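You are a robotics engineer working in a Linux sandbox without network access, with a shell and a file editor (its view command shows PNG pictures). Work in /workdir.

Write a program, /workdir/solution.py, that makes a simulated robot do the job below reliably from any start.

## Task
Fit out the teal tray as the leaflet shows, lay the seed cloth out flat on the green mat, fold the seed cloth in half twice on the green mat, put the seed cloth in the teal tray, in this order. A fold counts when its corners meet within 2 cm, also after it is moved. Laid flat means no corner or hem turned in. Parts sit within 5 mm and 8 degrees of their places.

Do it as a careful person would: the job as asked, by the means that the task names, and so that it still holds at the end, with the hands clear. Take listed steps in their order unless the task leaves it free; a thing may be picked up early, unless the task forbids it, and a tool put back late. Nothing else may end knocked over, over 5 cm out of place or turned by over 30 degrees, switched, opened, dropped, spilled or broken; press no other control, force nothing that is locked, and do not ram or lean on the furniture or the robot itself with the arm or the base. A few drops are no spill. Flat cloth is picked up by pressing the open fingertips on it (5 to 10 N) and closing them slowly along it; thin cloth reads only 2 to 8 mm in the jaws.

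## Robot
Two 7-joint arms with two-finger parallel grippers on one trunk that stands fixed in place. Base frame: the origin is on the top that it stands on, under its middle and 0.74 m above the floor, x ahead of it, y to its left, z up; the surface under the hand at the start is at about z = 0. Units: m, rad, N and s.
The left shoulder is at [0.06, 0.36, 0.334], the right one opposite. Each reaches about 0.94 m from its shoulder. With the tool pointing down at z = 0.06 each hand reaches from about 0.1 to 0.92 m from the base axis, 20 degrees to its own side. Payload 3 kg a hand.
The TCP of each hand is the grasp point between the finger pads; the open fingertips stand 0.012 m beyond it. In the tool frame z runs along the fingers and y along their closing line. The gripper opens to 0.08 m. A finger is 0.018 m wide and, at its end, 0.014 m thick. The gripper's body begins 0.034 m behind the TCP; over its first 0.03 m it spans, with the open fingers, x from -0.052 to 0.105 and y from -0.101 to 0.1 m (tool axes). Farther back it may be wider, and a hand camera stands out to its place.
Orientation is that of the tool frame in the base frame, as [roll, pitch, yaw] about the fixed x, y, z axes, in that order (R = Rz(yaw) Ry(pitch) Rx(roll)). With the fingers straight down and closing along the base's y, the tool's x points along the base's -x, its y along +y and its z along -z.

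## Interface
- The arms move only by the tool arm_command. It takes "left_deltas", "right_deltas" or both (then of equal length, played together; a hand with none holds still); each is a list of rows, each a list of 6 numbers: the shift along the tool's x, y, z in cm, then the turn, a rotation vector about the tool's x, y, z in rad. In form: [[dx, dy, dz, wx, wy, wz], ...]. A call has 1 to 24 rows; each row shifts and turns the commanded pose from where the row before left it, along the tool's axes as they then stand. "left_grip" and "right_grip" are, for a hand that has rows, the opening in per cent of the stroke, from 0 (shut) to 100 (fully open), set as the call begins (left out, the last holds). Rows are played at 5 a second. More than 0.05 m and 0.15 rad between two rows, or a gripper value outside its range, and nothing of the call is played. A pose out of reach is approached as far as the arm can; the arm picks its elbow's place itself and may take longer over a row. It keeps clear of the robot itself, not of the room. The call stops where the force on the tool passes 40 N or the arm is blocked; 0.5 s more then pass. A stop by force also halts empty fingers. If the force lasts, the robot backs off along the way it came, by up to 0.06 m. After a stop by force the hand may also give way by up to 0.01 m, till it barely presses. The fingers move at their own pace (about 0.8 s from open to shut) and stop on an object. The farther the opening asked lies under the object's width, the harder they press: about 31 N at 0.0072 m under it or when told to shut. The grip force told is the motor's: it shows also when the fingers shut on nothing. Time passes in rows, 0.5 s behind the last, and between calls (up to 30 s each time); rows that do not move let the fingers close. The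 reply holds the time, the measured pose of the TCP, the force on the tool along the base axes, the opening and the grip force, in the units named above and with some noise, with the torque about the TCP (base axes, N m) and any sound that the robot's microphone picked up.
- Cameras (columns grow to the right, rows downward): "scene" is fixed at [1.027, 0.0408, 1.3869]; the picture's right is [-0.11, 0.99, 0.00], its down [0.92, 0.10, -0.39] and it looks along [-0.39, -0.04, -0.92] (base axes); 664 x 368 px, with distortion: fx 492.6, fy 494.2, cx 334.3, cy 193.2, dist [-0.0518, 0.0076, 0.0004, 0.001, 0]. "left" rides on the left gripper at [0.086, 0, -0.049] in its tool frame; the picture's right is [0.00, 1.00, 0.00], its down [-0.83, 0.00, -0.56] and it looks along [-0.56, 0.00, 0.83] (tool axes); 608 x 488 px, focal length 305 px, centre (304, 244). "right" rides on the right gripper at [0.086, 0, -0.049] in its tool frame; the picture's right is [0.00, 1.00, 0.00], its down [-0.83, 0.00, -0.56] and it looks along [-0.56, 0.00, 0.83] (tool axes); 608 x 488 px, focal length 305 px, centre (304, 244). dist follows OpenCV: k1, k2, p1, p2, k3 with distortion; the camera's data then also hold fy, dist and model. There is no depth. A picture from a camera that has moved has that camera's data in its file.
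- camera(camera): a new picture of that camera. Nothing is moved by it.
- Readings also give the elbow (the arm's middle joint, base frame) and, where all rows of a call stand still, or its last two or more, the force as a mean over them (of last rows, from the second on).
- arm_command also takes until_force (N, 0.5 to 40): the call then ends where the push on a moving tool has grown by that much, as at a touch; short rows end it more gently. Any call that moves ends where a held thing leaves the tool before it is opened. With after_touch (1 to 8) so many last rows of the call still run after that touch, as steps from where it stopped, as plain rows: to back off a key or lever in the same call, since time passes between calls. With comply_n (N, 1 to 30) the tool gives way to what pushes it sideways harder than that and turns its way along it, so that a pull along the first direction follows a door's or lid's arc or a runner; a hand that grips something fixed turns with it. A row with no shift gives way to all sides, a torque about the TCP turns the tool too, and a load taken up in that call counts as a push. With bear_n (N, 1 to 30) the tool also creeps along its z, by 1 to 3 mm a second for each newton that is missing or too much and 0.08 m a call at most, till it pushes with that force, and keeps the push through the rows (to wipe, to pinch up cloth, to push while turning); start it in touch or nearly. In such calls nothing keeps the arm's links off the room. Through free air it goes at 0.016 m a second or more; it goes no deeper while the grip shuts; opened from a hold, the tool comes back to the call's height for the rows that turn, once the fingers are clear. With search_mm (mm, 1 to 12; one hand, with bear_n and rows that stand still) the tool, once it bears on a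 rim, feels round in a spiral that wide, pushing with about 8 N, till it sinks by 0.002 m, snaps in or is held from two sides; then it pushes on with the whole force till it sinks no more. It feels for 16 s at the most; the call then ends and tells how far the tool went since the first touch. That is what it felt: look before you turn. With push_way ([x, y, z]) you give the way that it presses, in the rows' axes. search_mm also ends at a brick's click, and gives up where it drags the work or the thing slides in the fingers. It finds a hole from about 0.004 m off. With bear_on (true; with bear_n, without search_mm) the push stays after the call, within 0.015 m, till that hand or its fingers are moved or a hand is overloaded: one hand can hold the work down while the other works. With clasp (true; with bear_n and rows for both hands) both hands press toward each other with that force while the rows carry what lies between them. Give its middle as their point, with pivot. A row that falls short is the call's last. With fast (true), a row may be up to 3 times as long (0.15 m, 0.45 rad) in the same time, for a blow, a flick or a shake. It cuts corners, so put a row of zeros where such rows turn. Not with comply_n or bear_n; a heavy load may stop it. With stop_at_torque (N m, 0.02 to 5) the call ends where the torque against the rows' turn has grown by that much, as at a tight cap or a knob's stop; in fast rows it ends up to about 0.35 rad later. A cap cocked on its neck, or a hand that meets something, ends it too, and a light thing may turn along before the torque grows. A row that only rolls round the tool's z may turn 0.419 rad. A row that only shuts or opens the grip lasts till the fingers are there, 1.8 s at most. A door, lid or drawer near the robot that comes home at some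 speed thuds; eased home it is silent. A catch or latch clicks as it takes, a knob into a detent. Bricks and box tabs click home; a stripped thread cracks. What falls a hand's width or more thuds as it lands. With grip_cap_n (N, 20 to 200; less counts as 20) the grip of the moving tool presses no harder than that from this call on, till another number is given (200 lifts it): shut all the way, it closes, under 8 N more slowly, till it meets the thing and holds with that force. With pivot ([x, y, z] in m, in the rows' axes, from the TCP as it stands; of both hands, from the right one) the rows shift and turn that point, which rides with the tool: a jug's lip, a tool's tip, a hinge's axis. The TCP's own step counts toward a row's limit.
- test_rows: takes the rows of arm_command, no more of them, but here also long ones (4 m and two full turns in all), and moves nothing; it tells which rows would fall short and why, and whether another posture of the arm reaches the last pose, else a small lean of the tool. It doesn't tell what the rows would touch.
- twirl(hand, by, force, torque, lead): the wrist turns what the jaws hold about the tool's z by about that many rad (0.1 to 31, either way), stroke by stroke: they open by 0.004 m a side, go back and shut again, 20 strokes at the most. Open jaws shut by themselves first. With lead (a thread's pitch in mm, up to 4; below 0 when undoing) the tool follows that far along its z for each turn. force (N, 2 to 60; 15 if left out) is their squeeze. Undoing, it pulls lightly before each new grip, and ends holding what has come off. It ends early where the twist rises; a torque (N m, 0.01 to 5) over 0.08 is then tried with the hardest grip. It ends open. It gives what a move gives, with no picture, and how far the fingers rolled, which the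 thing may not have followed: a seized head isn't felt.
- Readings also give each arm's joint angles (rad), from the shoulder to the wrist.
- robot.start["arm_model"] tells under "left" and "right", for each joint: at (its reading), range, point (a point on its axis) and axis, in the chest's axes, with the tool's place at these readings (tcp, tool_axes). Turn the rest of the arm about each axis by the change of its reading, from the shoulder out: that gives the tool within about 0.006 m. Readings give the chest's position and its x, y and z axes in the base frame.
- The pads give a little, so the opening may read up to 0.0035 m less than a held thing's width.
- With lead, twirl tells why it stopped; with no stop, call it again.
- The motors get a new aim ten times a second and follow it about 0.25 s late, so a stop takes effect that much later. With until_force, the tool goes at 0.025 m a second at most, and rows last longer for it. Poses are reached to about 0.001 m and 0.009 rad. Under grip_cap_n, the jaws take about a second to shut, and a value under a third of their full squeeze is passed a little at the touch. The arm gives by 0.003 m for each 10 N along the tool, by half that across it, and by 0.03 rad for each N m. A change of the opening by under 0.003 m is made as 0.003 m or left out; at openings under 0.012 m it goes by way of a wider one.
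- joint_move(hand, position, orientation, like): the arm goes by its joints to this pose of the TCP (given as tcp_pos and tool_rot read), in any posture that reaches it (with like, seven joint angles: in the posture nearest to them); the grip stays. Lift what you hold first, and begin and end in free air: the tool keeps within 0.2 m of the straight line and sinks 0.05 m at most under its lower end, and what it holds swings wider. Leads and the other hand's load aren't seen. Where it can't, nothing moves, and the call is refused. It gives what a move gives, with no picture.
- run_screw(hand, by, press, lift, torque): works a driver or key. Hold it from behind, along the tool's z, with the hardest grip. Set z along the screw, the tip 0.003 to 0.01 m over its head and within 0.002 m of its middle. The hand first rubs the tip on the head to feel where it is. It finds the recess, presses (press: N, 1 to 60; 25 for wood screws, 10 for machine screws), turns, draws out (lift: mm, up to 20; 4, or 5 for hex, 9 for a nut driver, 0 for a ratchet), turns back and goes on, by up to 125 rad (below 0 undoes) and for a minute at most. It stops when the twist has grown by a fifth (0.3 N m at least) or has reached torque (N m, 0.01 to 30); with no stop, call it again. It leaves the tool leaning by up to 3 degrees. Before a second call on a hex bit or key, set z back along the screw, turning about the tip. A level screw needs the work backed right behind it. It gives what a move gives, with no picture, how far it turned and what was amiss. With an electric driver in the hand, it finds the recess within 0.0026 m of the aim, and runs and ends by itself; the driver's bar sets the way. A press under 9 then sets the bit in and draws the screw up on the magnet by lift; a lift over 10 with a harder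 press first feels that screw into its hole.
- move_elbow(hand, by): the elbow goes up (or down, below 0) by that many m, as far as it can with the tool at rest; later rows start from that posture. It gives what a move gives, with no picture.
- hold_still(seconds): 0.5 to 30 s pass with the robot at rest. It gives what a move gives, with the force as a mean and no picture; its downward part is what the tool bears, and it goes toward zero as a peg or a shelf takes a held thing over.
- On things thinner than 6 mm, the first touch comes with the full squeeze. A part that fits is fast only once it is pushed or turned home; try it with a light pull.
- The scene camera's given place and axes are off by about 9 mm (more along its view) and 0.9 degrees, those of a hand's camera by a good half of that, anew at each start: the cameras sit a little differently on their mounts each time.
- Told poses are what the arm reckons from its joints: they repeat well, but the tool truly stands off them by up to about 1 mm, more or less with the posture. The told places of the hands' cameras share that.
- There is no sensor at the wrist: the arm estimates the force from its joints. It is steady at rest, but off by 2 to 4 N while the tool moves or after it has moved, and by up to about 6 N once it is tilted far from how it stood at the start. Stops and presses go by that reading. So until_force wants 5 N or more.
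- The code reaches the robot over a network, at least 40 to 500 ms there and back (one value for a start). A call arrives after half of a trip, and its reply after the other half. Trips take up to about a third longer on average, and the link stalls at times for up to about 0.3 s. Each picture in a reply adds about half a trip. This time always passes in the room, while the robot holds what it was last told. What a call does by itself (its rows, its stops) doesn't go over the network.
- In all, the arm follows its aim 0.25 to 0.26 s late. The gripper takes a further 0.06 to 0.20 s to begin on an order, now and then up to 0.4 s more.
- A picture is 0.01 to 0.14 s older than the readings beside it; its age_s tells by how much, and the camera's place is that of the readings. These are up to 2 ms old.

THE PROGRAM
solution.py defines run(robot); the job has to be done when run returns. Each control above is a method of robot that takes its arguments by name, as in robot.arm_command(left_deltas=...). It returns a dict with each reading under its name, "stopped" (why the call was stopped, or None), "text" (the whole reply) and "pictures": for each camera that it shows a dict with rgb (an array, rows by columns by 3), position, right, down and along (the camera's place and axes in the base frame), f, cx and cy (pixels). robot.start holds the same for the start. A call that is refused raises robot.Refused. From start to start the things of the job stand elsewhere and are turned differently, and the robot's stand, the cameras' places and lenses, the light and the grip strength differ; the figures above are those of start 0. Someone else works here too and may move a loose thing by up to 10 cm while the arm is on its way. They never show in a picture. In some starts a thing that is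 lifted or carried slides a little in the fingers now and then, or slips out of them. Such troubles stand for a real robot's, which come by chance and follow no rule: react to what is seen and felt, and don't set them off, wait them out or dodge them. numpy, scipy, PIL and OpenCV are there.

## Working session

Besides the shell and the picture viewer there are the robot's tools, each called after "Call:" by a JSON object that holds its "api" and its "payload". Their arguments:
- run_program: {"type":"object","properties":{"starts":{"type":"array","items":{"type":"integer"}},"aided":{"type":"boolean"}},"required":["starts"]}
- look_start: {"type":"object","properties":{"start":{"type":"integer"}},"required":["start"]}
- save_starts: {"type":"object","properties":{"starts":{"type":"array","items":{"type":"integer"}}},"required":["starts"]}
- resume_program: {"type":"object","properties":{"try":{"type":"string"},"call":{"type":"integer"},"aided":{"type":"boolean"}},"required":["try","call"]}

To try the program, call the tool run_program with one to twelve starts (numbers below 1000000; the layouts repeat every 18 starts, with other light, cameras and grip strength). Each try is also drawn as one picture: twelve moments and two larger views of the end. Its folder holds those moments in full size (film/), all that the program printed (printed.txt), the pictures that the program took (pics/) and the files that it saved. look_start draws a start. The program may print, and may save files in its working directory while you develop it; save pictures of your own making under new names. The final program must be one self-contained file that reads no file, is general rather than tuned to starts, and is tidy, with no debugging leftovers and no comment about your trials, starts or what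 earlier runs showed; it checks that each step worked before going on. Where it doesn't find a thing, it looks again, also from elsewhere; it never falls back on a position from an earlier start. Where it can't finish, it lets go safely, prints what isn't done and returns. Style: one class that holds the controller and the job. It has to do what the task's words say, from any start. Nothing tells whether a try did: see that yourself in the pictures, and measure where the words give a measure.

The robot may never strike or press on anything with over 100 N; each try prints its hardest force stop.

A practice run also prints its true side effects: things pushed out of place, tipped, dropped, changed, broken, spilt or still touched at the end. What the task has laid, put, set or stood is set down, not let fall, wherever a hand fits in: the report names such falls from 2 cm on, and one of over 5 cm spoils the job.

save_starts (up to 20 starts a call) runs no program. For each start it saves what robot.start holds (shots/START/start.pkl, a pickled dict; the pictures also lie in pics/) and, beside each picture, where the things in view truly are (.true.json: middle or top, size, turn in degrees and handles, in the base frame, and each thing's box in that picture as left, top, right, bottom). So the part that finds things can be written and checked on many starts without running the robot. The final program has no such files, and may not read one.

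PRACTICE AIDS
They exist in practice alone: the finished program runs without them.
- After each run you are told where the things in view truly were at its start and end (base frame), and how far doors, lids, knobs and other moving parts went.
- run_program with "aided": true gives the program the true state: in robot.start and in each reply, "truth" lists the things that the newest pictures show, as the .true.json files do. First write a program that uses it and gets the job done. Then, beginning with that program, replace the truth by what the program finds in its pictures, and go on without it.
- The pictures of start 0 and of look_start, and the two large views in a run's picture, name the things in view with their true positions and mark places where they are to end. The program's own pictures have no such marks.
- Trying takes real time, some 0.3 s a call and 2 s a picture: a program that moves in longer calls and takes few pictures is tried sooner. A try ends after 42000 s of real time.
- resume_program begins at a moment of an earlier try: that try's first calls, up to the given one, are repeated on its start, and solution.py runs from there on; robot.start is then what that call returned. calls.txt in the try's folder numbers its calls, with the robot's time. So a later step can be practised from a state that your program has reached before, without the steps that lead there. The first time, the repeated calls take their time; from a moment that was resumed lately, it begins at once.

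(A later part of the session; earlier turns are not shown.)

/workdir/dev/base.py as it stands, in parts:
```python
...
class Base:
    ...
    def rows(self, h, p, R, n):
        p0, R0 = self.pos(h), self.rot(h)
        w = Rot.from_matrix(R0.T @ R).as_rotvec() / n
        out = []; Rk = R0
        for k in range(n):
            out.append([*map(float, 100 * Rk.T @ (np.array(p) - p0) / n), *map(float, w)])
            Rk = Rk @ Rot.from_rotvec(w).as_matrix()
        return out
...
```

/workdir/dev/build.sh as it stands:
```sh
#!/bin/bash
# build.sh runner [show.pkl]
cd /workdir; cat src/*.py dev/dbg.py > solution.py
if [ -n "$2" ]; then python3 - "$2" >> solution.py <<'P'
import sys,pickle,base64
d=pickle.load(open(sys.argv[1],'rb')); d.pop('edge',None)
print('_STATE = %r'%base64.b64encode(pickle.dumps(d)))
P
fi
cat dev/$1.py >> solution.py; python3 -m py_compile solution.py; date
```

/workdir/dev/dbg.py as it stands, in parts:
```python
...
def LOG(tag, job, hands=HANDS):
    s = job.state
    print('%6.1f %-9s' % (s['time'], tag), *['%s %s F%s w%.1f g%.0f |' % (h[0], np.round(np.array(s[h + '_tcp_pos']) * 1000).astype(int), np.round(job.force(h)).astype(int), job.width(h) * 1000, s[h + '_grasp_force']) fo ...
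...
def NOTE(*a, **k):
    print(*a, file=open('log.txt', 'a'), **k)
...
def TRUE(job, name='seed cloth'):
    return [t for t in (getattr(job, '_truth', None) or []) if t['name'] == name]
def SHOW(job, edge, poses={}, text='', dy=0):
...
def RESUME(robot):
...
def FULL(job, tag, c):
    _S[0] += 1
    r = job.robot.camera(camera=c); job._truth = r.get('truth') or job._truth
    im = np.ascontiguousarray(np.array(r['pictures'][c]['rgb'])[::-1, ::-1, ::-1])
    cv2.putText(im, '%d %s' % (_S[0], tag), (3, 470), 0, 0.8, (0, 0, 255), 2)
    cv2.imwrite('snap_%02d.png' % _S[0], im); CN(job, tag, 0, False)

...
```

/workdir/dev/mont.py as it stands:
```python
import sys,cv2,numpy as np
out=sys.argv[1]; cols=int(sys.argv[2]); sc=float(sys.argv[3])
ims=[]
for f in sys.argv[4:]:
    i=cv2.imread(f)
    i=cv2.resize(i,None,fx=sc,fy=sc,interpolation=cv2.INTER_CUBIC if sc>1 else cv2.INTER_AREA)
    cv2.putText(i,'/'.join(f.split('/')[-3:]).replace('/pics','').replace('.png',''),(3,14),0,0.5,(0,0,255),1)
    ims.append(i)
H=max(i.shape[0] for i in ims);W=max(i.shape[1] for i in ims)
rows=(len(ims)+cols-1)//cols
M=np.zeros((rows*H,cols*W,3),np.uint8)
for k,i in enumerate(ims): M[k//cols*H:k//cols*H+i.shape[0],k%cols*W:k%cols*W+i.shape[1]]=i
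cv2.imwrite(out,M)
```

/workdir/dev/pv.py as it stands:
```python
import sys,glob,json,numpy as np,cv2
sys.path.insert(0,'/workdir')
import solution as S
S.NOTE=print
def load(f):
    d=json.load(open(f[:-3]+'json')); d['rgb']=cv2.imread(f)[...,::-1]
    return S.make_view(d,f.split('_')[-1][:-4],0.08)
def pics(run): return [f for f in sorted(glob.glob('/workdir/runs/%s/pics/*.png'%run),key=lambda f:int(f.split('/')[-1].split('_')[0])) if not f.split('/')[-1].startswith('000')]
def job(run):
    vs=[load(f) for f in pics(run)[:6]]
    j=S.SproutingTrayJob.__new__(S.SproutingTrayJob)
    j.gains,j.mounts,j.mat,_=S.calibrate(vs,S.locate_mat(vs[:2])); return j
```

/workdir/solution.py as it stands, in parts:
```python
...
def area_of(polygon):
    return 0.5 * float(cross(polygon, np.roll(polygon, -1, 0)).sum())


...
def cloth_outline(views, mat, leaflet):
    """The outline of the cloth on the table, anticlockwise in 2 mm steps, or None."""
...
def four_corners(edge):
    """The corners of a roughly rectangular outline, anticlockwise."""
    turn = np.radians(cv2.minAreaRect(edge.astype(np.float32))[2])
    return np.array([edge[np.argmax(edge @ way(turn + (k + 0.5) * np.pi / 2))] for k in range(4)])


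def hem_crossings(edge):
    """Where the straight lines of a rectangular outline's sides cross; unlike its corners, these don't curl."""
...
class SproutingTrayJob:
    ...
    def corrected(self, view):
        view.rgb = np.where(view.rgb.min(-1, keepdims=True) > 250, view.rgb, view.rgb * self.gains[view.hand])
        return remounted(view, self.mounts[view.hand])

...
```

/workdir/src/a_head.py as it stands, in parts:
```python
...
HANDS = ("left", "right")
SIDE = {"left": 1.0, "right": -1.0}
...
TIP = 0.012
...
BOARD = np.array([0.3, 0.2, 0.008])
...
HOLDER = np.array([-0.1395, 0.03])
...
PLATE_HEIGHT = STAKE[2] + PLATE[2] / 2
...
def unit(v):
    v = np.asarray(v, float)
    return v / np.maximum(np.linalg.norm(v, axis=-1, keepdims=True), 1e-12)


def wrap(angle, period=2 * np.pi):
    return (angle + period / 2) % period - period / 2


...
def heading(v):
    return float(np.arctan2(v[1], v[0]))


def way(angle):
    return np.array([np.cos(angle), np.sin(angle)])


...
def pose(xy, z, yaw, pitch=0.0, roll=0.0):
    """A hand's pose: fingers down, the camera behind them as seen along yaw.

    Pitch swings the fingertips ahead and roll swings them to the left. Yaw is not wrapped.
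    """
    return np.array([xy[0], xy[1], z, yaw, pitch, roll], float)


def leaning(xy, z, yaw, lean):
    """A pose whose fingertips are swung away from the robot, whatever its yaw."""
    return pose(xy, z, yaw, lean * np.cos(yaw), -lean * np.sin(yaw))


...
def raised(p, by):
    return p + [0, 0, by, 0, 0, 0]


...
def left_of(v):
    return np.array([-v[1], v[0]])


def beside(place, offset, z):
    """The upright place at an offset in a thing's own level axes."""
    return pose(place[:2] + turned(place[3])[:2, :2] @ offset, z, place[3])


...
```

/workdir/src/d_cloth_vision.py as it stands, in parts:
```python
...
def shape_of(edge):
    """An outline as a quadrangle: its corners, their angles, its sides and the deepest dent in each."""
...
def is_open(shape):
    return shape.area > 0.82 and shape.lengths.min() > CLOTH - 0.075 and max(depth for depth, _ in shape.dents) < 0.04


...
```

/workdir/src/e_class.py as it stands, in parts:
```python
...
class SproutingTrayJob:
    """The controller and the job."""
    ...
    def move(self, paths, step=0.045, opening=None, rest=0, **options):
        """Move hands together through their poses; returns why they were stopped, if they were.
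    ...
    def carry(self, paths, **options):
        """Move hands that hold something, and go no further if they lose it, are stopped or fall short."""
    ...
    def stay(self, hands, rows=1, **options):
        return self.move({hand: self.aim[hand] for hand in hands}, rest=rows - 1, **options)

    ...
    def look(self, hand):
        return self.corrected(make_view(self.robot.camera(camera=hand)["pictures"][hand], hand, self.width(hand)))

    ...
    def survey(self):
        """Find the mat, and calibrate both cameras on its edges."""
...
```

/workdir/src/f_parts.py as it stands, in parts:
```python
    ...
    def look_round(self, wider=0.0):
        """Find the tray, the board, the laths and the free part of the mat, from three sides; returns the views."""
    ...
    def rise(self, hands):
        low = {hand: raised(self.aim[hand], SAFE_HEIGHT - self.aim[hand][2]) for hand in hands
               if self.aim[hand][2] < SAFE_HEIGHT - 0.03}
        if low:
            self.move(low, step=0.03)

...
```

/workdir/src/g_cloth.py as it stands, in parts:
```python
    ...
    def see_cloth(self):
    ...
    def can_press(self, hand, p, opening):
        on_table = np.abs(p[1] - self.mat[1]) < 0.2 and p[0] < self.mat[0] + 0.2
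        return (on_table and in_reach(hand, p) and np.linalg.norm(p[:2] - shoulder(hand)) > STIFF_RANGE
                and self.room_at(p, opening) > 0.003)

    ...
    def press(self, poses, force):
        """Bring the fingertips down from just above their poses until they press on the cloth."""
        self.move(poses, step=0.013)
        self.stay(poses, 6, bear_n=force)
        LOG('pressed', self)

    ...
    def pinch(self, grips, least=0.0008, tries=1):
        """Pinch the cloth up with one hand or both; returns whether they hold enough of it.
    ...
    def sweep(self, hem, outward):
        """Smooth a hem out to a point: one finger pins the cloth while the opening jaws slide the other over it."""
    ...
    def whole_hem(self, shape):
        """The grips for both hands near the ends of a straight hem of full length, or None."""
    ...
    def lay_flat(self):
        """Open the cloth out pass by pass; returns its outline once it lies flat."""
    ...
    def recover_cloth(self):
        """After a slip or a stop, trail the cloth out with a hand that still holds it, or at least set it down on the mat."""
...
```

View /workdir/v/a.png

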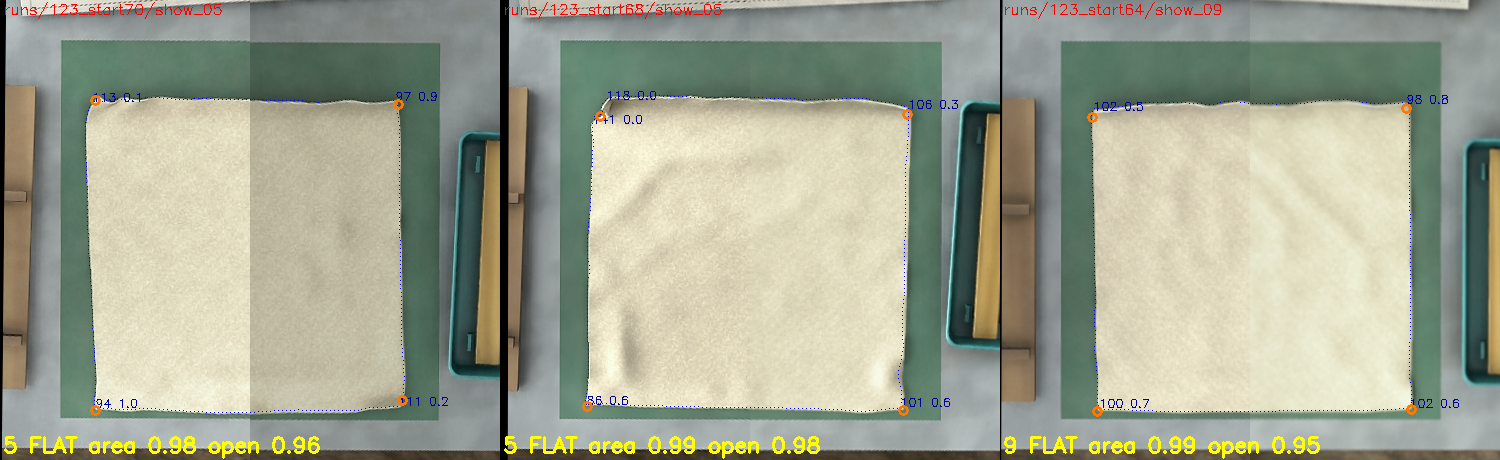

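```bash
cd /workdir && sed -i 's/j.gains,j.mounts,j.mat,_=/j.gains,j.mounts,j.mat=/' dev/pv.py && cat dev/r_cloth.py dev/r_flat.py; sed -n '/^def pose/,/^def outline/p' src/a_head.py; grep -h "stretched\|  laid " runs/123_start64/log.txt runs/123_start68/log.txt | cut -c1-130
```

```text
def _parts(self):
    self.look_round()
    self.label = None if self.board is None else beside(self.board, HOLDER, BOARD[2] + PLATE_HEIGHT)
SproutingTrayJob.fit_laths = _parts
SproutingTrayJob.fit_label = lambda self: None

def run(robot):
    job = SproutingTrayJob(robot)
    job.survey()
    job.lay_flat()
def pose(xy, z, yaw, pitch=0.0, roll=0.0):
    """A hand's pose: fingers down, the camera behind them as seen along yaw.

    Pitch swings the fingertips ahead and roll swings them to the left. Yaw is not wrapped.
    """
    return np.array([xy[0], xy[1], z, yaw, pitch, roll], float)


def leaning(xy, z, yaw, lean):
    """A pose whose fingertips are swung away from the robot, whatever its yaw."""
    return pose(xy, z, yaw, lean * np.cos(yaw), -lean * np.sin(yaw))


def tool_axes(p):
    return Rotation.from_euler("yxz", [-p[4], p[5], p[3]]).as_matrix() @ FLIP


def raised(p, by):
    return p + [0, 0, by, 0, 0, 0]


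def backed(p, by):
    """A pose drawn back along its fingers."""
    return p - [*(by * tool_axes(p)[:, 2]), 0, 0, 0]


def shifted(p, by):
    return p + [by[0], by[1], 0, 0, 0, 0]


def left_of(v):
    return np.array([-v[1], v[0]])


def beside(place, offset, z):
    """The upright place at an offset in a thing's own level axes."""
    return pose(place[:2] + turned(place[3])[:2, :2] @ offset, z, place[3])


def bringing(held, goal):
    """The hand's pose that has a thing at a goal, given the thing's place in the hand's upright axes."""
    p = pose(goal, goal[2], goal[3] - held[3], held[4] - goal[4], goal[5])
    p[:3] -= tool_axes(p) @ FLIP @ held[:3]
    return p


def camera_pose(xy, z, yaw, pitch=0.0, roll=0.0):
    """The pose that puts a hand's camera at a point."""
    p = pose(xy, z, yaw, pitch, roll)
    p[:3] -= tool_axes(p) @ CAMERA_MOUNT
    return p


def in_steps(paths, step):
    """The hands' paths, cut alike into steps that are short enough for a row."""
    lines = {hand: [path[:1]] for hand, path in paths.items()}
    for leg in range(1, len(next(iter(paths.values())))):
        spans = [path[leg] - path[leg - 1] for path in paths.values()]
        count = max(max(np.linalg.norm(span[:3]) / step, np.linalg.norm(span[3:]) / 0.125, 1) for span in spans)
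        for hand, path in paths.items():
            lines[hand].append(np.linspace(path[leg - 1], path[leg], int(np.ceil(count)) + 1)[1:])
    return {hand: np.vstack(line) for hand, line in lines.items()}


def outline(corners, spacing, inset=0.0):
 554.6 stretched l [538 194 379] F[ 1 -3  0] w11.0 g19 | r [539 -82 380] F[ 0  4 -1] w3.3 g20 | stopped in row 3 (right hand): the
 694.2 stretched l [537 195 379] F[ 0 -3  0] w2.6 g20 | r [538 -85 379] F[ 0  3 -2] w2.4 g20 | stopped in row 2 (right hand): the 
 570.4 stretched l [538 136 380] F[ 0 -3  0] w2.3 g38 | r [ 539 -125  381] F[ 0  2 -1] w3.0 g38 | stopped in row 3 (right hand): t
 608.4 stretched l [540 148 380] F[ 0 -1  0] w2.3 g38 | r [ 541 -136  381] F[ 2  2 -1] w2.7 g38 | stopped in row 2 (right hand): t
```

```bash
cd /workdir && cat > dev/r_hem.py <<'EOF'

def spread2(self, z_end=0.018, opening=0.03, stretch=5, watch=True):
    left, right = self.aim["left"], self.aim["right"]
    middle, span = (left[:2] + right[:2]) / 2, np.linalg.norm(left[:2] - right[:2])
    start = heading(left - right)
    swing = wrap(np.pi / 2 - start)
    share = 0.0
    def line(ahead, z, width, share, lean=0.0):
        return {hand: leaning(self.mat[:2] + [ahead, SIDE[hand] * width / 2], z, - SIDE[hand] * np.pi / 2, lean) for hand in HANDS}
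    if watch: FULL(self, 'pinched', 'right')
    top = line(0.03, 0.38, span, share)
    self.carry({hand: [pose(middle + k * (self.mat[:2] + [0.03, 0.0] - middle) + SIDE[hand] * span / 2 * way(start + k * swing),
                            0.03 + 0.35 * k ** 0.7, self.aim[hand][3] + k * (top[hand][3] - self.aim[hand][3]))
                       for k in (0.03, 0.25, 0.5, 0.75, 1.0)] for hand in HANDS})
    if stretch:
        self.carry(line(0.03, 0.38, 1.4 * CLOTH, share), step=0.01, until_force=5)
        LOG('stretched', self)
        NOTE('   span', span, self.aim["left"][1] - self.aim["right"][1])
        span = min(self.aim["left"][1] - self.aim["right"][1] - 0.005, CLOTH + 0.015)
    if watch: FULL(self, 'up', 'right')
    ends = product(np.arange(-0.105, -0.04, 0.005), (0.0, -0.15, -0.3))
    end, lean = next(((ahead, lean) for ahead, lean in ends
                      if min(map(self.room_at, line(ahead, z_end, span, share, lean).values())) > 0.008), (-0.04, 0.0))
    self.carry(line(0.25, 0.34, span, share, 0.35), step=0.025, rest=2)
    self.carry({hand: [line(ahead, z, span, share, tilt)[hand]
                       for ahead, z, tilt in ((0.25, 0.24, 0.35), (0.2, 0.17, 0.35), (end + 0.06, z_end + 0.027, 0.0))]
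                for hand in HANDS}, step=0.025)
    self.carry(line(end, z_end, span, share, lean), step=0.015)
    if watch: FULL(self, 'laid', 'right')
    self.stay(HANDS, 1, opening=opening)
    if watch: FULL(self, 'open', 'right')
    self.move({hand: raised(self.aim[hand], 0.04) for hand in HANDS}, rest=1)
    if watch: FULL(self, 'lifted', 'right')
    self.move({hand: raised(self.aim[hand], 0.09) for hand in HANDS}, rest=1)
    NOTE('   end %.3f lean %.2f' % (end, lean))

def hem_at(self, shape, facing):
    k = np.argmax([-left_of(unit(s)) @ way(facing) for s in shape.sides])
    sh = SimpleNamespace(**vars(shape)); sh.dents = [(0.0 if j == k else 1.0, None) for j in range(4)]
    global CLOTH
    old, CLOTH = CLOTH, shape.lengths[k]
    try: return self.whole_hem(sh)
    finally: CLOTH = old

def run(robot):
    job = SproutingTrayJob(robot)
    job.survey(); job.look_round()
    job.label = None if job.board is None else beside(job.board, HOLDER, BOARD[2] + PLATE_HEIGHT)
    edge = job.lay_flat()
    for facing, kw in PLAN:
        if not is_open(shape_of(edge)): edge = job.lay_flat()
        grips = hem_at(job, shape_of(edge), facing)
        if grips and job.pinch(grips):
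            try: spread2(job, **kw)
            except Trouble as e: NOTE('TROUBLE', e); job.recover_cloth()
        else: NOTE('no grips')
        edge = job.see_cloth()
        SHOW(job, edge, {}, 'V%s' % list(kw.values()))
PLAN = [(0.0, dict(z_end=0.018)), (0.0, dict(z_end=0.045, opening=0.06)), (0.0, dict(z_end=0.045, opening=0.06, stretch=0)), (0.0, dict(z_end=0.018, stretch=0))]
EOF
dev/build.sh r_hem
```

```text
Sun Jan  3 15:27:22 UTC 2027
```

Call:
{"api": "run_program", "payload": {"starts": [60,62,64,68,70,71], "aided": true}}

```text
start 60: the program ran to its end; ended at 461 s after 301 calls; force stops 0; side effects: none; picture: runs/124_start60/film.png
truly, at the start (base frame, m): teal tray middle [0.542, 0.334, 0.016], turned 89.0 degrees; bamboo lath middle [0.52, -0.45, 0.011], turned 40.0 degrees; bamboo lath middle [0.563, -0.325, 0.022], turned 94.0 degrees; bamboo lath middle [0.559, -0.271, 0.022], turned 94.0 degrees; bamboo lath middle [0.582, -0.175, 0.011], turned 85.0 degrees; white seed label middle [0.391, -0.279, 0.049], turned 94.0 degrees; seed cloth middle [0.52, 0.046, 0.025], its own corners [[0.619, 0.007, 0.027], [0.556, 0.053, 0.001], [0.426, 0.064, 0.001], [0.55, 0.011, 0.037]], 15% lying open; green mat top [0.51, 0.005, 0.0], turned 90.0 degrees; teal tray top [0.549, 0.334, 0.016], turned 89.0 degrees; parts board middle [0.531, -0.3, 0.014], turned 94.0 degrees
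truly, at the end (base frame, m): teal tray middle [0.542, 0.334, 0.016], turned 89.0 degrees; bamboo lath middle [0.52, -0.45, 0.011], turned 40.0 degrees; bamboo lath middle [0.563, -0.325, 0.022], turned 94.0 degrees; bamboo lath middle [0.559, -0.271, 0.022], turned 94.0 degrees; bamboo lath middle [0.582, -0.176, 0.01], turned 86.0 degrees; white seed label middle [0.391, -0.279, 0.049], turned 94.0 degrees; seed cloth middle [0.52, 0.013, 0.002], its own corners [[0.688, -0.135, 0.001], [0.375, -0.141, 0.001], [0.356, 0.155, 0.013], [0.659, 0.179, 0.001]], 97% lying open; green mat top [0.51, 0.005, 0.0], turned 90.0 degrees; teal tray top [0.549, 0.334, 0.016], turned 89.0 degrees; parts board middle [0.531, -0.3, 0.014], turned 94.0 degrees; leaflet middle [0.166, -0.018, 0.133], turned 88.0 degrees

start 62: the program ran to its end; ended at 387 s after 257 calls; force stops 0; side effects: none; picture: runs/124_start62/film.png
truly, at the start (base frame, m): teal tray middle [0.53, 0.331, 0.016], turned 84.0 degrees; bamboo lath middle [0.58, -0.466, 0.016], turned 148.0 degrees; bamboo lath middle [0.547, -0.345, 0.022], turned 94.0 degrees; bamboo lath middle [0.543, -0.291, 0.022], turned 94.0 degrees; bamboo lath middle [0.599, -0.211, 0.016], turned 101.0 degrees; white seed label middle [0.374, -0.3, 0.049], turned 94.0 degrees; seed cloth middle [0.433, 0.049, 0.026], its own corners [[0.541, 0.042, 0.011], [0.457, 0.052, 0.002], [0.346, 0.091, 0.001], [0.447, 0.005, 0.024]], 15% lying open; green mat top [0.51, 0.005, 0.0], turned 90.0 degrees; teal tray top [0.537, 0.33, 0.016], turned 84.0 degrees; parts board middle [0.515, -0.32, 0.014], turned 94.0 degrees; leaflet middle [0.196, -0.021, 0.133], turned 81.0 degrees
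truly, at the end (base frame, m): teal tray middle [0.53, 0.331, 0.016], turned 84.0 degrees; bamboo lath middle [0.58, -0.466, 0.016], turned 148.0 degrees; bamboo lath middle [0.547, -0.345, 0.022], turned 94.0 degrees; bamboo lath middle [0.543, -0.291, 0.022], turned 94.0 degrees; bamboo lath middle [0.597, -0.205, 0.011], turned 95.0 degrees; white seed label middle [0.374, -0.3, 0.049], turned 94.0 degrees; seed cloth middle [0.532, 0.008, 0.002], its own corners [[0.395, -0.15, 0.018], [0.687, -0.149, 0.001], [0.687, 0.167, 0.003], [0.391, 0.163, 0.016]], 96% lying open; green mat top [0.51, 0.005, 0.0], turned 90.0 degrees; teal tray top [0.537, 0.33, 0.016], turned 84.0 degrees; parts board middle [0.515, -0.32, 0.014], turned 94.0 degrees; leaflet middle [0.196, -0.021, 0.133], turned 81.0 degrees

start 64: the program ran to its end; ended at 599 s after 338 calls; force stops 0; side effects: none; picture: runs/124_start64/film.png
truly, at the start (base frame, m): teal tray middle [0.533, 0.38, 0.016], turned 90.0 degrees; bamboo lath middle [0.497, -0.38, 0.006], turned -90.0 degrees; bamboo lath middle [0.56, -0.287, 0.022], turned 90.0 degrees; bamboo lath middle [0.56, -0.233, 0.022], turned 90.0 degrees; bamboo lath middle [0.326, -0.303, 0.006], turned -13.0 degrees; white seed label middle [0.391, -0.23, 0.049], turned 90.0 degrees; seed cloth middle [0.478, 0.079, 0.027], its own corners [[0.579, 0.058, 0.011], [0.503, 0.089, 0.001], [0.398, 0.093, 0.001], [0.481, 0.034, 0.029]], 14% lying open; green mat top [0.51, 0.055, 0.0], turned 90.0 degrees; teal tray top [0.54, 0.38, 0.016], turned 90.0 degrees; parts board middle [0.53, -0.26, 0.014], turned 90.0 degrees
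truly, at the end (base frame, m): teal tray middle [0.533, 0.38, 0.016], turned 90.0 degrees; bamboo lath middle [0.497, -0.38, 0.006], turned -90.0 degrees; bamboo lath middle [0.56, -0.287, 0.022], turned 90.0 degrees; bamboo lath middle [0.56, -0.233, 0.022], turned 90.0 degrees; bamboo lath middle [0.326, -0.303, 0.006], turned -13.0 degrees; white seed label middle [0.391, -0.23, 0.049], turned 90.0 degrees; seed cloth middle [0.533, 0.053, 0.002], its own corners [[0.69, -0.107, 0.001], [0.688, 0.204, 0.001], [0.393, 0.213, 0.016], [0.389, -0.103, 0.016]], 99% lying open; green mat top [0.51, 0.055, 0.0], turned 90.0 degrees; teal tray top [0.54, 0.38, 0.016], turned 90.0 degrees; parts board middle [0.53, -0.26, 0.014], turned 90.0 degrees; leaflet middle [0.183, 0.067, 0.133], turned 87.0 degrees

start 68: the program ran to its end; ended at 355 s after 240 calls; force stops 0; side effects: none; picture: runs/124_start68/film.png
truly, at the start (base frame, m): teal tray middle [0.507, 0.321, 0.016], turned 87.0 degrees; bamboo lath middle [0.511, -0.497, 0.011], turned 165.0 degrees; bamboo lath middle [0.546, -0.349, 0.022], turned 88.0 degrees; bamboo lath middle [0.548, -0.295, 0.022], turned 88.0 degrees; bamboo lath middle [0.549, -0.241, 0.022], turned 88.0 degrees; white seed label middle [0.379, -0.286, 0.049], turned 88.0 degrees; seed cloth middle [0.446, 0.018, 0.025], its own corners [[0.547, 0.01, 0.008], [0.459, 0.01, 0.001], [0.386, 0.028, 0.001], [0.476, -0.001, 0.039]], 16% lying open; green mat top [0.51, 0.005, 0.0], turned 90.0 degrees; teal tray top [0.514, 0.321, 0.016], turned 87.0 degrees; parts board middle [0.517, -0.321, 0.014], turned 88.0 degrees; leaflet middle [0.194, -0.019, 0.133], turned 93.0 degrees
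truly, at the end (base frame, m): teal tray middle [0.507, 0.321, 0.016], turned 87.0 degrees; bamboo lath middle [0.511, -0.497, 0.011], turned 165.0 degrees; bamboo lath middle [0.546, -0.349, 0.022], turned 88.0 degrees; bamboo lath middle [0.548, -0.295, 0.022], turned 88.0 degrees; bamboo lath middle [0.549, -0.241, 0.022], turned 88.0 degrees; white seed label middle [0.379, -0.286, 0.049], turned 88.0 degrees; seed cloth middle [0.534, 0.007, 0.002], its own corners [[0.69, 0.166, 0.001], [0.691, -0.147, 0.001], [0.388, -0.152, 0.016], [0.386, 0.162, 0.016]], 97% lying open; green mat top [0.51, 0.005, 0.0], turned 90.0 degrees; teal tray top [0.514, 0.321, 0.016], turned 87.0 degrees; parts board middle [0.517, -0.321, 0.014], turned 88.0 degrees; leaflet middle [0.194, -0.019, 0.133], turned 93.0 degrees

start 70: the program ran to its end; ended at 301 s after 213 calls; force stops 0; side effects: none; picture: runs/124_start70/film.png
truly, at the start (base frame, m): teal tray middle [0.529, 0.32, 0.016], turned 88.0 degrees; bamboo lath middle [0.556, -0.466, 0.01], turned 117.0 degrees; bamboo lath middle [0.544, -0.342, 0.022], turned 88.0 degrees; bamboo lath middle [0.546, -0.288, 0.022], turned 88.0 degrees; bamboo lath middle [0.548, -0.234, 0.022], turned 88.0 degrees; white seed label middle [0.377, -0.28, 0.049], turned 88.0 degrees; seed cloth middle [0.512, 0.004, 0.025], its own corners [[0.61, 0.024, 0.013], [0.527, 0.016, 0.001], [0.417, 0.003, 0.001], [0.543, -0.028, 0.033]], 14% lying open; teal tray top [0.536, 0.32, 0.016], turned 88.0 degrees; parts board middle [0.515, -0.314, 0.014], turned 88.0 degrees
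truly, at the end (base frame, m): teal tray middle [0.529, 0.32, 0.016], turned 88.0 degrees; bamboo lath middle [0.556, -0.466, 0.01], turned 117.0 degrees; bamboo lath middle [0.544, -0.342, 0.022], turned 88.0 degrees; bamboo lath middle [0.546, -0.288, 0.022], turned 88.0 degrees; bamboo lath middle [0.548, -0.234, 0.022], turned 88.0 degrees; white seed label middle [0.377, -0.28, 0.049], turned 88.0 degrees; seed cloth middle [0.534, 0.008, 0.002], its own corners [[0.384, -0.15, 0.016], [0.391, 0.162, 0.017], [0.69, 0.169, 0.001], [0.69, -0.147, 0.001]], 96% lying open; green mat top [0.51, 0.005, 0.0], turned 90.0 degrees; teal tray top [0.536, 0.32, 0.016], turned 88.0 degrees; parts board middle [0.515, -0.314, 0.014], turned 88.0 degrees; leaflet middle [0.188, -0.021, 0.133], turned 94.0 degrees

start 71: the program ran to its end; ended at 1309 s after 705 calls; force stops 0; side effects: none; picture: runs/124_start71/film.png
truly, at the start (base frame, m): teal tray middle [0.522, 0.37, 0.016], turned 86.0 degrees; bamboo lath middle [0.461, -0.39, 0.012], turned -86.0 degrees; bamboo lath middle [0.539, -0.297, 0.022], turned 95.0 degrees; bamboo lath middle [0.535, -0.243, 0.022], turned 95.0 degrees; bamboo lath middle [0.529, -0.156, 0.006], turned -85.0 degrees; white seed label middle [0.366, -0.255, 0.049], turned 95.0 degrees; seed cloth middle [0.513, 0.03, 0.025], its own corners [[0.621, 0.017, 0.031], [0.548, 0.04, 0.001], [0.424, 0.037, 0.001], [0.541, 0.002, 0.033]], 15% lying open; green mat top [0.51, 0.055, 0.0], turned 90.0 degrees; teal tray top [0.529, 0.37, 0.016], turned 86.0 degrees; parts board middle [0.507, -0.273, 0.014], turned 95.0 degrees
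truly, at the end (base frame, m): teal tray middle [0.522, 0.37, 0.016], turned 86.0 degrees; bamboo lath middle [0.461, -0.39, 0.012], turned -86.0 degrees; bamboo lath middle [0.539, -0.297, 0.022], turned 95.0 degrees; bamboo lath middle [0.535, -0.243, 0.022], turned 95.0 degrees; bamboo lath middle [0.53, -0.159, 0.006], turned -85.0 degrees; white seed label middle [0.366, -0.255, 0.049], turned 95.0 degrees; seed cloth middle [0.533, 0.051, 0.002], its own corners [[0.691, -0.107, 0.001], [0.38, -0.1, 0.001], [0.396, 0.209, 0.014], [0.687, 0.208, 0.001]], 99% lying open; green mat top [0.51, 0.055, 0.0], turned 90.0 degrees; teal tray top [0.529, 0.37, 0.016], turned 86.0 degrees; parts board middle [0.507, -0.273, 0.014], turned 95.0 degrees; leaflet middle [0.189, 0.063, 0.133], turned 84.0 degrees
```

```bash
cd /workdir; cat > dev/t_v.py <<'EOF'
import sys,glob,re,numpy as np
for d in sorted(glob.glob('/workdir/runs/%s_start*'%sys.argv[1])):
    L=open(d+'/log.txt').read().split('\n'); extra=''
    for k,l in enumerate(L):
        if l.startswith('   end ') or 'no grips' in l or 'TROUBLE' in l: extra+=l.strip()[:30]+' '
        if l.startswith('show') and (' V[' in l or 'FLAT' in l):
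            c=np.array(eval(re.search(r'\[\[.*\]\]',L[k-1]).group(0))); m=c[:,:2].mean(0)
            c=c[[np.argmax((c[:,:2]-m)@w) for w in ((1,1),(1,-1),(-1,-1),(-1,1))]]
            s=np.linalg.norm((c-np.roll(c,-1,0))[:,:2],axis=1).round().astype(int)
            print(d[-2:],' '.join(l.split()[2:-4]).ljust(20),'z FL FR RR RL',c[:,2],'F R B L',s,l.split()[-1],extra); extra=''
EOF
python3 dev/t_v.py 124; python3 dev/mont.py v/a.png 5 0.62 $(ls runs/124_start70/snap_*.png | head -10)
```

```text
60 FLAT                 z FL FR RR RL [ 1  9 16 15] F R B L [307 305 308 301] 0.96 
60 V[0.018]             z FL FR RR RL [ 2  1 16 14] F R B L [316 233 289 244] 0.85 end -0.105 lean 0.00 
60 V[0.045, 0.06]       z FL FR RR RL [ 3  1 16 11] F R B L [313 233 290 226] 0.83 no grips 
60 V[0.045, 0.06, 0]    z FL FR RR RL [ 1  1 16  5] F R B L [308 232 291 228] 0.82 no grips 
60 FLAT                 z FL FR RR RL [ 1 11 13 12] F R B L [308 303 305 307] 0.96 
60 V[0.018, 0]          z FL FR RR RL [ 1  1  1 13] F R B L [315 313 297 304] 0.97 end -0.105 lean 0.00 
62 FLAT                 z FL FR RR RL [ 8  1 19 17] F R B L [311 291 306 299] 0.97 
62 V[0.018]             z FL FR RR RL [ 2  1 16 14] F R B L [309 294 312 302] 0.95 end -0.105 lean -0.15 
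62 V[0.045, 0.06]       z FL FR RR RL [ 5  1 19 17] F R B L [313 300 312 301] 0.97 end -0.105 lean 0.00 
62 V[0.045, 0.06, 0]    z FL FR RR RL [ 1  1 16  3] F R B L [314 305 312 310] 1.00 end -0.105 lean 0.00 
62 V[0.018, 0]          z FL FR RR RL [ 3  1 18 16] F R B L [316 292 313 296] 0.96 end -0.105 lean -0.15 
64 FLAT                 z FL FR RR RL [ 1  7 15 17] F R B L [310 302 315 298] 0.98 
64 V[0.018]             z FL FR RR RL [ 1  1 16 17] F R B L [317 305 295 291] 0.99 end -0.105 lean 0.00 
64 V[0.045, 0.06]       z FL FR RR RL [ 1  3 17 16] F R B L [308 301 316 306] 0.99 end -0.105 lean 0.00 
64 V[0.045, 0.06, 0]    z FL FR RR RL [1 1 6 3] F R B L [317 267 304 268] 0.90 end -0.105 lean 0.00 
64 V[0.018, 0]          z FL FR RR RL [ 1  1 16 16] F R B L [311 301 316 295] 0.99 end -0.105 lean 0.00 
68 FLAT                 z FL FR RR RL [ 1  2 14 16] F R B L [311 307 313 304] 0.98 
68 V[0.018]             z FL FR RR RL [ 5  2 16 10] F R B L [316 300 311 312] 0.98 end -0.105 lean 0.00 
68 V[0.045, 0.06]       z FL FR RR RL [ 2  1 12 15] F R B L [311 310 314 307] 1.00 end -0.105 lean 0.00 
68 V[0.045, 0.06, 0]    z FL FR RR RL [ 2  2 16 15] F R B L [316 303 312 310] 0.99 end -0.105 lean 0.00 
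68 V[0.018, 0]          z FL FR RR RL [ 1  1 16 16] F R B L [313 303 314 304] 0.97 end -0.105 lean 0.00 
70 FLAT                 z FL FR RR RL [ 1  1 16 17] F R B L [316 307 311 300] 0.97 
70 V[0.018]             z FL FR RR RL [ 1  1 16 14] F R B L [314 302 316 309] 1.00 end -0.105 lean 0.00 
70 V[0.045, 0.06]       z FL FR RR RL [ 1  1 19 17] F R B L [317 307 312 298] 0.98 end -0.105 lean 0.00 
70 V[0.045, 0.06, 0]    z FL FR RR RL [ 1  1 14 16] F R B L [315 308 314 308] 1.00 end -0.105 lean 0.00 
70 V[0.018, 0]          z FL FR RR RL [ 1  1 16 17] F R B L [316 306 312 299] 0.96 end -0.105 lean 0.00 
71 FLAT                 z FL FR RR RL [ 1  1  1 12] F R B L [312 308 311 288] 0.98 
71 V[0.018]             z FL FR RR RL [ 1 12 17 16] F R B L [311 295 309 287] 0.98 end -0.105 lean 0.00 
71 V[0.045, 0.06]       z FL FR RR RL [ 1  1 16 14] F R B L [314 251 266 286] 0.95 end -0.105 lean 0.00 
71 V[0.045, 0.06, 0]    z FL FR RR RL [ 1 16 16 17] F R B L [308 293 309 289] 0.99 end -0.105 lean 0.00 
71 V[0.018, 0]          z FL FR RR RL [ 1  1  1 14] F R B L [315 311 309 291] 0.99 end -0.105 lean 0.00 
```

View /workdir/v/a.png

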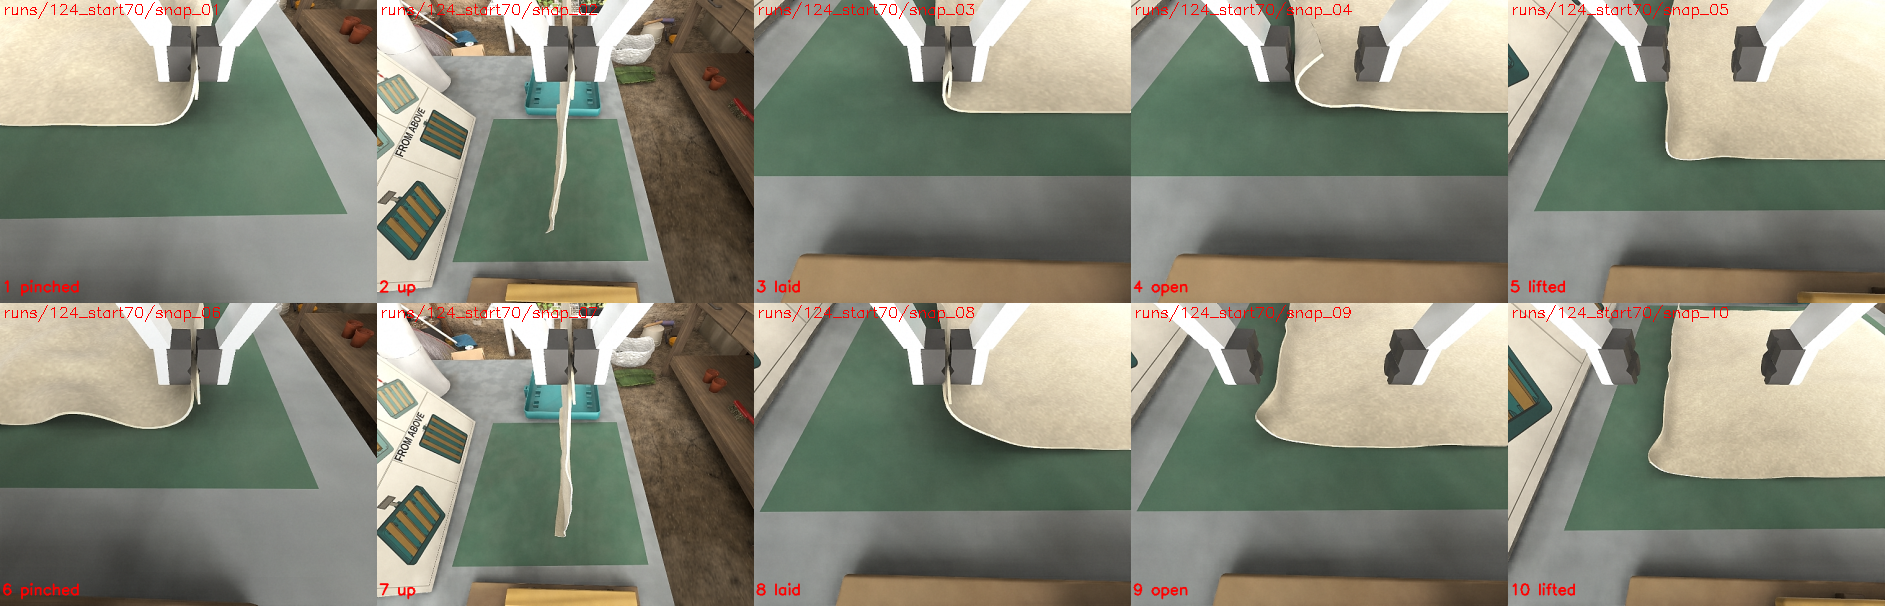

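```bash
cd /workdir && python3 - <<'EOF'
s=open('dev/r_hem.py').read(); s=s[:s.index('def run(robot)')]
s+='''
def corner_of(job, w):
    c = np.array(TRUE(job)[0]['own_corners']); m = c[:, :2].mean(0)
    return c[np.argmax((c[:, :2] - m) @ w)], c[np.argmax((c[:, :2] - m) @ (np.array(w) * [-1, 1]))]
def tell(job, w, tag, hand):
    job.look(hand); c, f = corner_of(job, w); NOTE('   T', tag, w, 'z %.0f len %.0f' % (c[2] * 1000, 1000 * np.linalg.norm((c - f)[:2])))
def run(robot):
    job = RESUME(robot)
    for n in range(4):
        edge = job.see_cloth()
        if n:
            grips = hem_at(job, shape_of(edge), 0.0)
            if grips and job.pinch(grips): spread2(job, watch=False)
            edge = job.see_cloth()
        for k, (w, hand) in enumerate((((-1, 1), 'right'), ((-1, -1), 'left'))):
            c, f = corner_of(job, w); out = unit((c - f)[:2]); side = np.array([0, w[1]])
            NOTE('   T before', w, 'z %.0f len %.0f' % (c[2] * 1000, 1000 * np.linalg.norm((c - f)[:2])))
            tip = f[:2] + 0.313 * out - 0.012 * side
            hold = (n + k) % 2
            def held(tag, job_, hands=HANDS):
                if tag == 'swept' and hold: job.state = robot.hold_still(seconds=10)
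            old = globals()['LOG']; globals()['LOG'] = held
            job.sweep(tip - 0.005 * out * (n > 1), out); globals()['LOG'] = old
            hand = min(HANDS, key=lambda h: job.aim[h][2])
            tell(job, w, 'swept hold=%d' % hold, hand)
            p = pose(tip - 0.012 * out, TIP + 0.01, job.aim[hand][3])
            if job.can_press(hand, p, 0.0):
                job.move({hand: raised(p, 0.03)}, opening=0.0, rest=4)
                job.press({hand: p}, 10); job.stay([hand], 10, bear_n=15)
                job.move({hand: raised(p, 0.04)}, rest=1)
                tell(job, w, 'pressed', hand)
            job.rise([hand])
'''
open('dev/r_hem2.py','w').write(s)
EOF
dev/build.sh r_hem2 $(ls runs/124_start70/show_*.pkl | tail -1); tail -2 runs/124_start70/calls.txt | cut -c1-80
```

```text
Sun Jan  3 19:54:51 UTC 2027
212 301.0 s camera
213 301.1 s camera
```

Call:
{"api": "resume_program", "payload": {"try": "124_start70", "call": 213, "aided": true}}

```text
start 70: the program ran to its end; ended at 616 s after 196 calls; force stops 0; side effects: none; picture: runs/125_start70/film.png
truly, at the start (base frame, m): teal tray middle [0.529, 0.32, 0.016], turned 88.0 degrees; bamboo lath middle [0.556, -0.466, 0.01], turned 117.0 degrees; bamboo lath middle [0.544, -0.342, 0.022], turned 88.0 degrees; bamboo lath middle [0.546, -0.288, 0.022], turned 88.0 degrees; bamboo lath middle [0.548, -0.234, 0.022], turned 88.0 degrees; white seed label middle [0.377, -0.28, 0.049], turned 88.0 degrees; seed cloth middle [0.512, 0.004, 0.025], its own corners [[0.61, 0.024, 0.013], [0.527, 0.016, 0.001], [0.417, 0.003, 0.001], [0.543, -0.028, 0.033]], 14% lying open; teal tray top [0.536, 0.32, 0.016], turned 88.0 degrees; parts board middle [0.515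, -0.314, 0.014], turned 88.0 degrees
truly, at the end (base frame, m): teal tray middle [0.529, 0.32, 0.016], turned 88.0 degrees; bamboo lath middle [0.556, -0.466, 0.01], turned 117.0 degrees; bamboo lath middle [0.544, -0.342, 0.022], turned 88.0 degrees; bamboo lath middle [0.546, -0.288, 0.022], turned 88.0 degrees; bamboo lath middle [0.548, -0.234, 0.022], turned 88.0 degrees; white seed label middle [0.377, -0.28, 0.049], turned 88.0 degrees; seed cloth middle [0.53, 0.005, 0.002], its own corners [[0.687, -0.155, 0.002], [0.686, 0.161, 0.001], [0.374, 0.166, 0.006], [0.378, -0.15, 0.013]], 100% lying open; green mat top [0.51, 0.005, 0.0], turned 90.0 degrees; teal tray top [0.536, 0.32, 0.016], turned 88.0 degrees; parts board middle [0.515, -0.314, 0.014], turned 88.0 degrees; leaflet middle [0.188, -0.021, 0.133], turned 94.0 degrees
```

```bash
cd /workdir && d=$(ls -d runs/* | sort | tail -1); echo $d; grep "   T \|no sweep\|SHORT\|FORCE" $d/log.txt | cut -c1-120
```

```text
runs/125_start70
   T before (-1, 1) z 17 len 299
   T swept hold=0 (-1, 1) z 14 len 306
   T pressed (-1, 1) z 13 len 308
   T before (-1, -1) z 16 len 307
   T swept hold=1 (-1, -1) z 6 len 313
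   T before (-1, 1) z 17 len 301
   T swept hold=1 (-1, 1) z 8 len 307
   T pressed (-1, 1) z 7 len 307
   T before (-1, -1) z 17 len 301
   T swept hold=0 (-1, -1) z 13 len 306
   T pressed (-1, -1) z 13 len 307
   T before (-1, 1) z 16 len 300
   T swept hold=0 (-1, 1) z 14 len 308
   T pressed (-1, 1) z 12 len 311
   T before (-1, -1) z 21 len 298
   T swept hold=1 (-1, -1) z 7 len 312
   T before (-1, 1) z 17 len 300
   T swept hold=1 (-1, 1) z 6 len 313
   T pressed (-1, 1) z 7 len 312
   T before (-1, -1) z 16 len 302
   T swept hold=0 (-1, -1) z 13 len 309
```

```bash
cd /workdir && ls runs/123_start70/pics | tail -4; nproc; cat > dev/mkset.py <<'EOF'
"""pairs of watch views with the truth, for open cloths -> /tmp/set.pkl"""
import sys; sys.path.insert(0,'/workdir/dev')
from pv import *; import pickle, os
from multiprocessing import Pool
def one(d):
    cv2.setNumThreads(1)
    run=os.path.basename(d); shows=[pickle.load(open(f,'rb')) for f in sorted(glob.glob(d+'/show_*.pkl'))]
    shows=[(k+1,s) for k,s in enumerate(shows) if s['edge'] is not None and s['truth'] and S.area_of(s['edge'])>0.9*S.CLOTH**2]
    if not shows: return []
    j=S.SproutingTrayJob.__new__(S.SproutingTrayJob); s=shows[0][1]; j.gains,j.mounts,j.mat=s['gains'],s['mounts'],s['mat']
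    ps=pics(run); out={}
    for a,b in zip(ps,ps[1:]):
        pa=json.load(open(a[:-3]+'json'))['position']
        if 'left' in a and 'right' in b and abs(pa[2]-0.41)<0.012 and abs(pa[1]-j.mat[1]-0.2)<0.015:
            vs=[j.corrected(load(f)) for f in (a,b)]; e=S.cloth_outline(vs,j.mat,s['leaflet'])
            if e is None or S.area_of(e)<0.89*S.CLOTH**2: continue
            errs=[np.abs(S.four_corners(e)[:,None]-S.four_corners(t['edge'])).sum(-1).min(1).max()+abs(S.area_of(e)-S.area_of(t['edge'])) for k,t in shows]
            k,t=shows[int(np.argmin(errs))]
            if min(errs)<0.002 and (k not in out or min(errs)<out[k]['err']):
                out[k]=dict(err=min(errs),run=run,k=k,files=(a,b),edge=e,singles=[S.cloth_outline([v],j.mat,s['leaflet']) for v in vs],truth=t['truth'][0],mat=j.mat,leaflet=s['leaflet'],gains=j.gains,mounts=j.mounts,eyes=[v.place for v in vs])
    return list(out.values())
ds=[d for r in sys.argv[1:] for d in sorted(glob.glob('/workdir/runs/%s_start*'%r))]
R=sum(Pool(4).map(one,ds),[]); pickle.dump(R,open('/tmp/set.pkl','wb')); print(len(R))
EOF
time python3 dev/mkset.py 123 124; cat > /tmp/h.py <<'EOF'
import sys; sys.path.insert(0,'/workdir/dev')
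from pv import *; import pickle
from solution import *
R=pickle.load(open('/tmp/set.pkl','rb')); rows=[]
for r in R:
    e=r['edge']; tc=np.array(r['truth']['own_corners']); pts=np.vstack(r['singles'])
    beyond=np.linalg.norm(pts[:,None]-e,axis=-1).min(1); cr=hem_crossings(e)
    for c,x in zip(four_corners(e),cr):
        t=tc[np.linalg.norm(tc[:,:2]-c,axis=1).argmin()]
        h=beyond[np.linalg.norm(pts-c,axis=1)<0.03].max()
        rows.append((t[2]*1000,h*1000,1000*np.linalg.norm(t[:2]-c),1000*((x-e)@unit(x-cr.mean(0))).min(),r['run'],r['k'],np.round(c,2)))
A=np.array([r[:4] for r in rows])
for lo,hi in ((0,2.5),(2.5,6.5),(6.5,9.5),(9.5,13.5),(13.5,30)):
    m=(A[:,0]>=lo)&(A[:,0]<hi); print(lo,hi,m.sum(),np.percentile(A[m,1],[0,10,25,50,75,90,100]).round(1))
print([(r[4][-2:],r[5],np.round(r[:4]).astype(int).tolist()) for r in rows if r[0]>8.5 and r[1]<6])
EOF
python3 /tmp/h.py
```

```text
443_left.json
443_left.png
445_left.json
445_left.png
2
117
0 2.5 209 [ 0.6  1.7  2.2  4.   5.9  8.6 14.2]
2.5 6.5 44 [ 1.5  2.2  2.7  3.9  5.7  7.8 13.9]
6.5 9.5 41 [ 2.1  3.2  4.3  5.2  6.5  8.  25.8]
9.5 13.5 54 [ 3.9  5.7  6.2  7.2  8.6 11.  18.9]
13.5 30 120 [ 3.   5.3  7.   9.2 10.7 12.  18.7]
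[('61', 5, [17, 6, 5, 10]), ('61', 6, [17, 5, 4, 6]), ('61', 7, [17, 4, 4, 7]), ('61', 9, [16, 4, 8, 8]), ('61', 13, [17, 4, 6, 5]), ('63', 20, [10, 6, 1, 9]), ('66', 10, [11, 4, 8, 14]), ('66', 12, [9, 5, 3, 0]), ('66', 13, [9, 5, 2, -6]), ('66', 13, [9, 5, 4, 0]), ('66', 14, [9, 5, 2, -7]), ('66', 15, [17, 5, 5, 7]), ('66', 19, [18, 5, 8, 7]), ('68', 5, [17, 5, 6, 6]), ('69', 6, [10, 4, 2, 3]), ('69', 14, [9, 4, 2, 4]), ('69', 15, [9, 5, 2, 4]), ('69', 16, [9, 4, 3, 5]), ('69', 21, [9, 4, 1, 1]), ('69', 22, [9, 4, 1, 2]), ('71', 5, [12, 6, 9, 12]), ('60', 10, [15, 5, 2, 5]), ('60', 16, [11, 6, 1, 9]), ('64', 7, [17, 5, 14, 15]), ('64', 13, [17, 4, 15, 14]), ('68', 6, [16, 3, 4, 7]), ('68', 7, [16, 4, 6, 2]), ('68', 9, [16, 6, 7, 5]), ('68', 10, [16, 5, 5, 7]), ('68', 10, [16, 6, 6, 6]), ('70', 5, [17, 5, 7, 5]), ('70', 9, [17, 5, 5, 5]), ('71', 20, [9, 5, 2, 4]), ('71', 22, [13, 5, 10, 6]), ('71', 23, [13, 6, 9, 7]), ('71', 29, [17, 5, 15, 14]), ('71', 34, [12, 5, 11, 1]), ('71', 35, [12, 5, 11, 2]), ('71', 36, [16, 5, 13, 11]), ('71', 38, [17, 6, 13, 10])]
real	0m36.456s
user	0m58.780s
sys	0m5.911s
```

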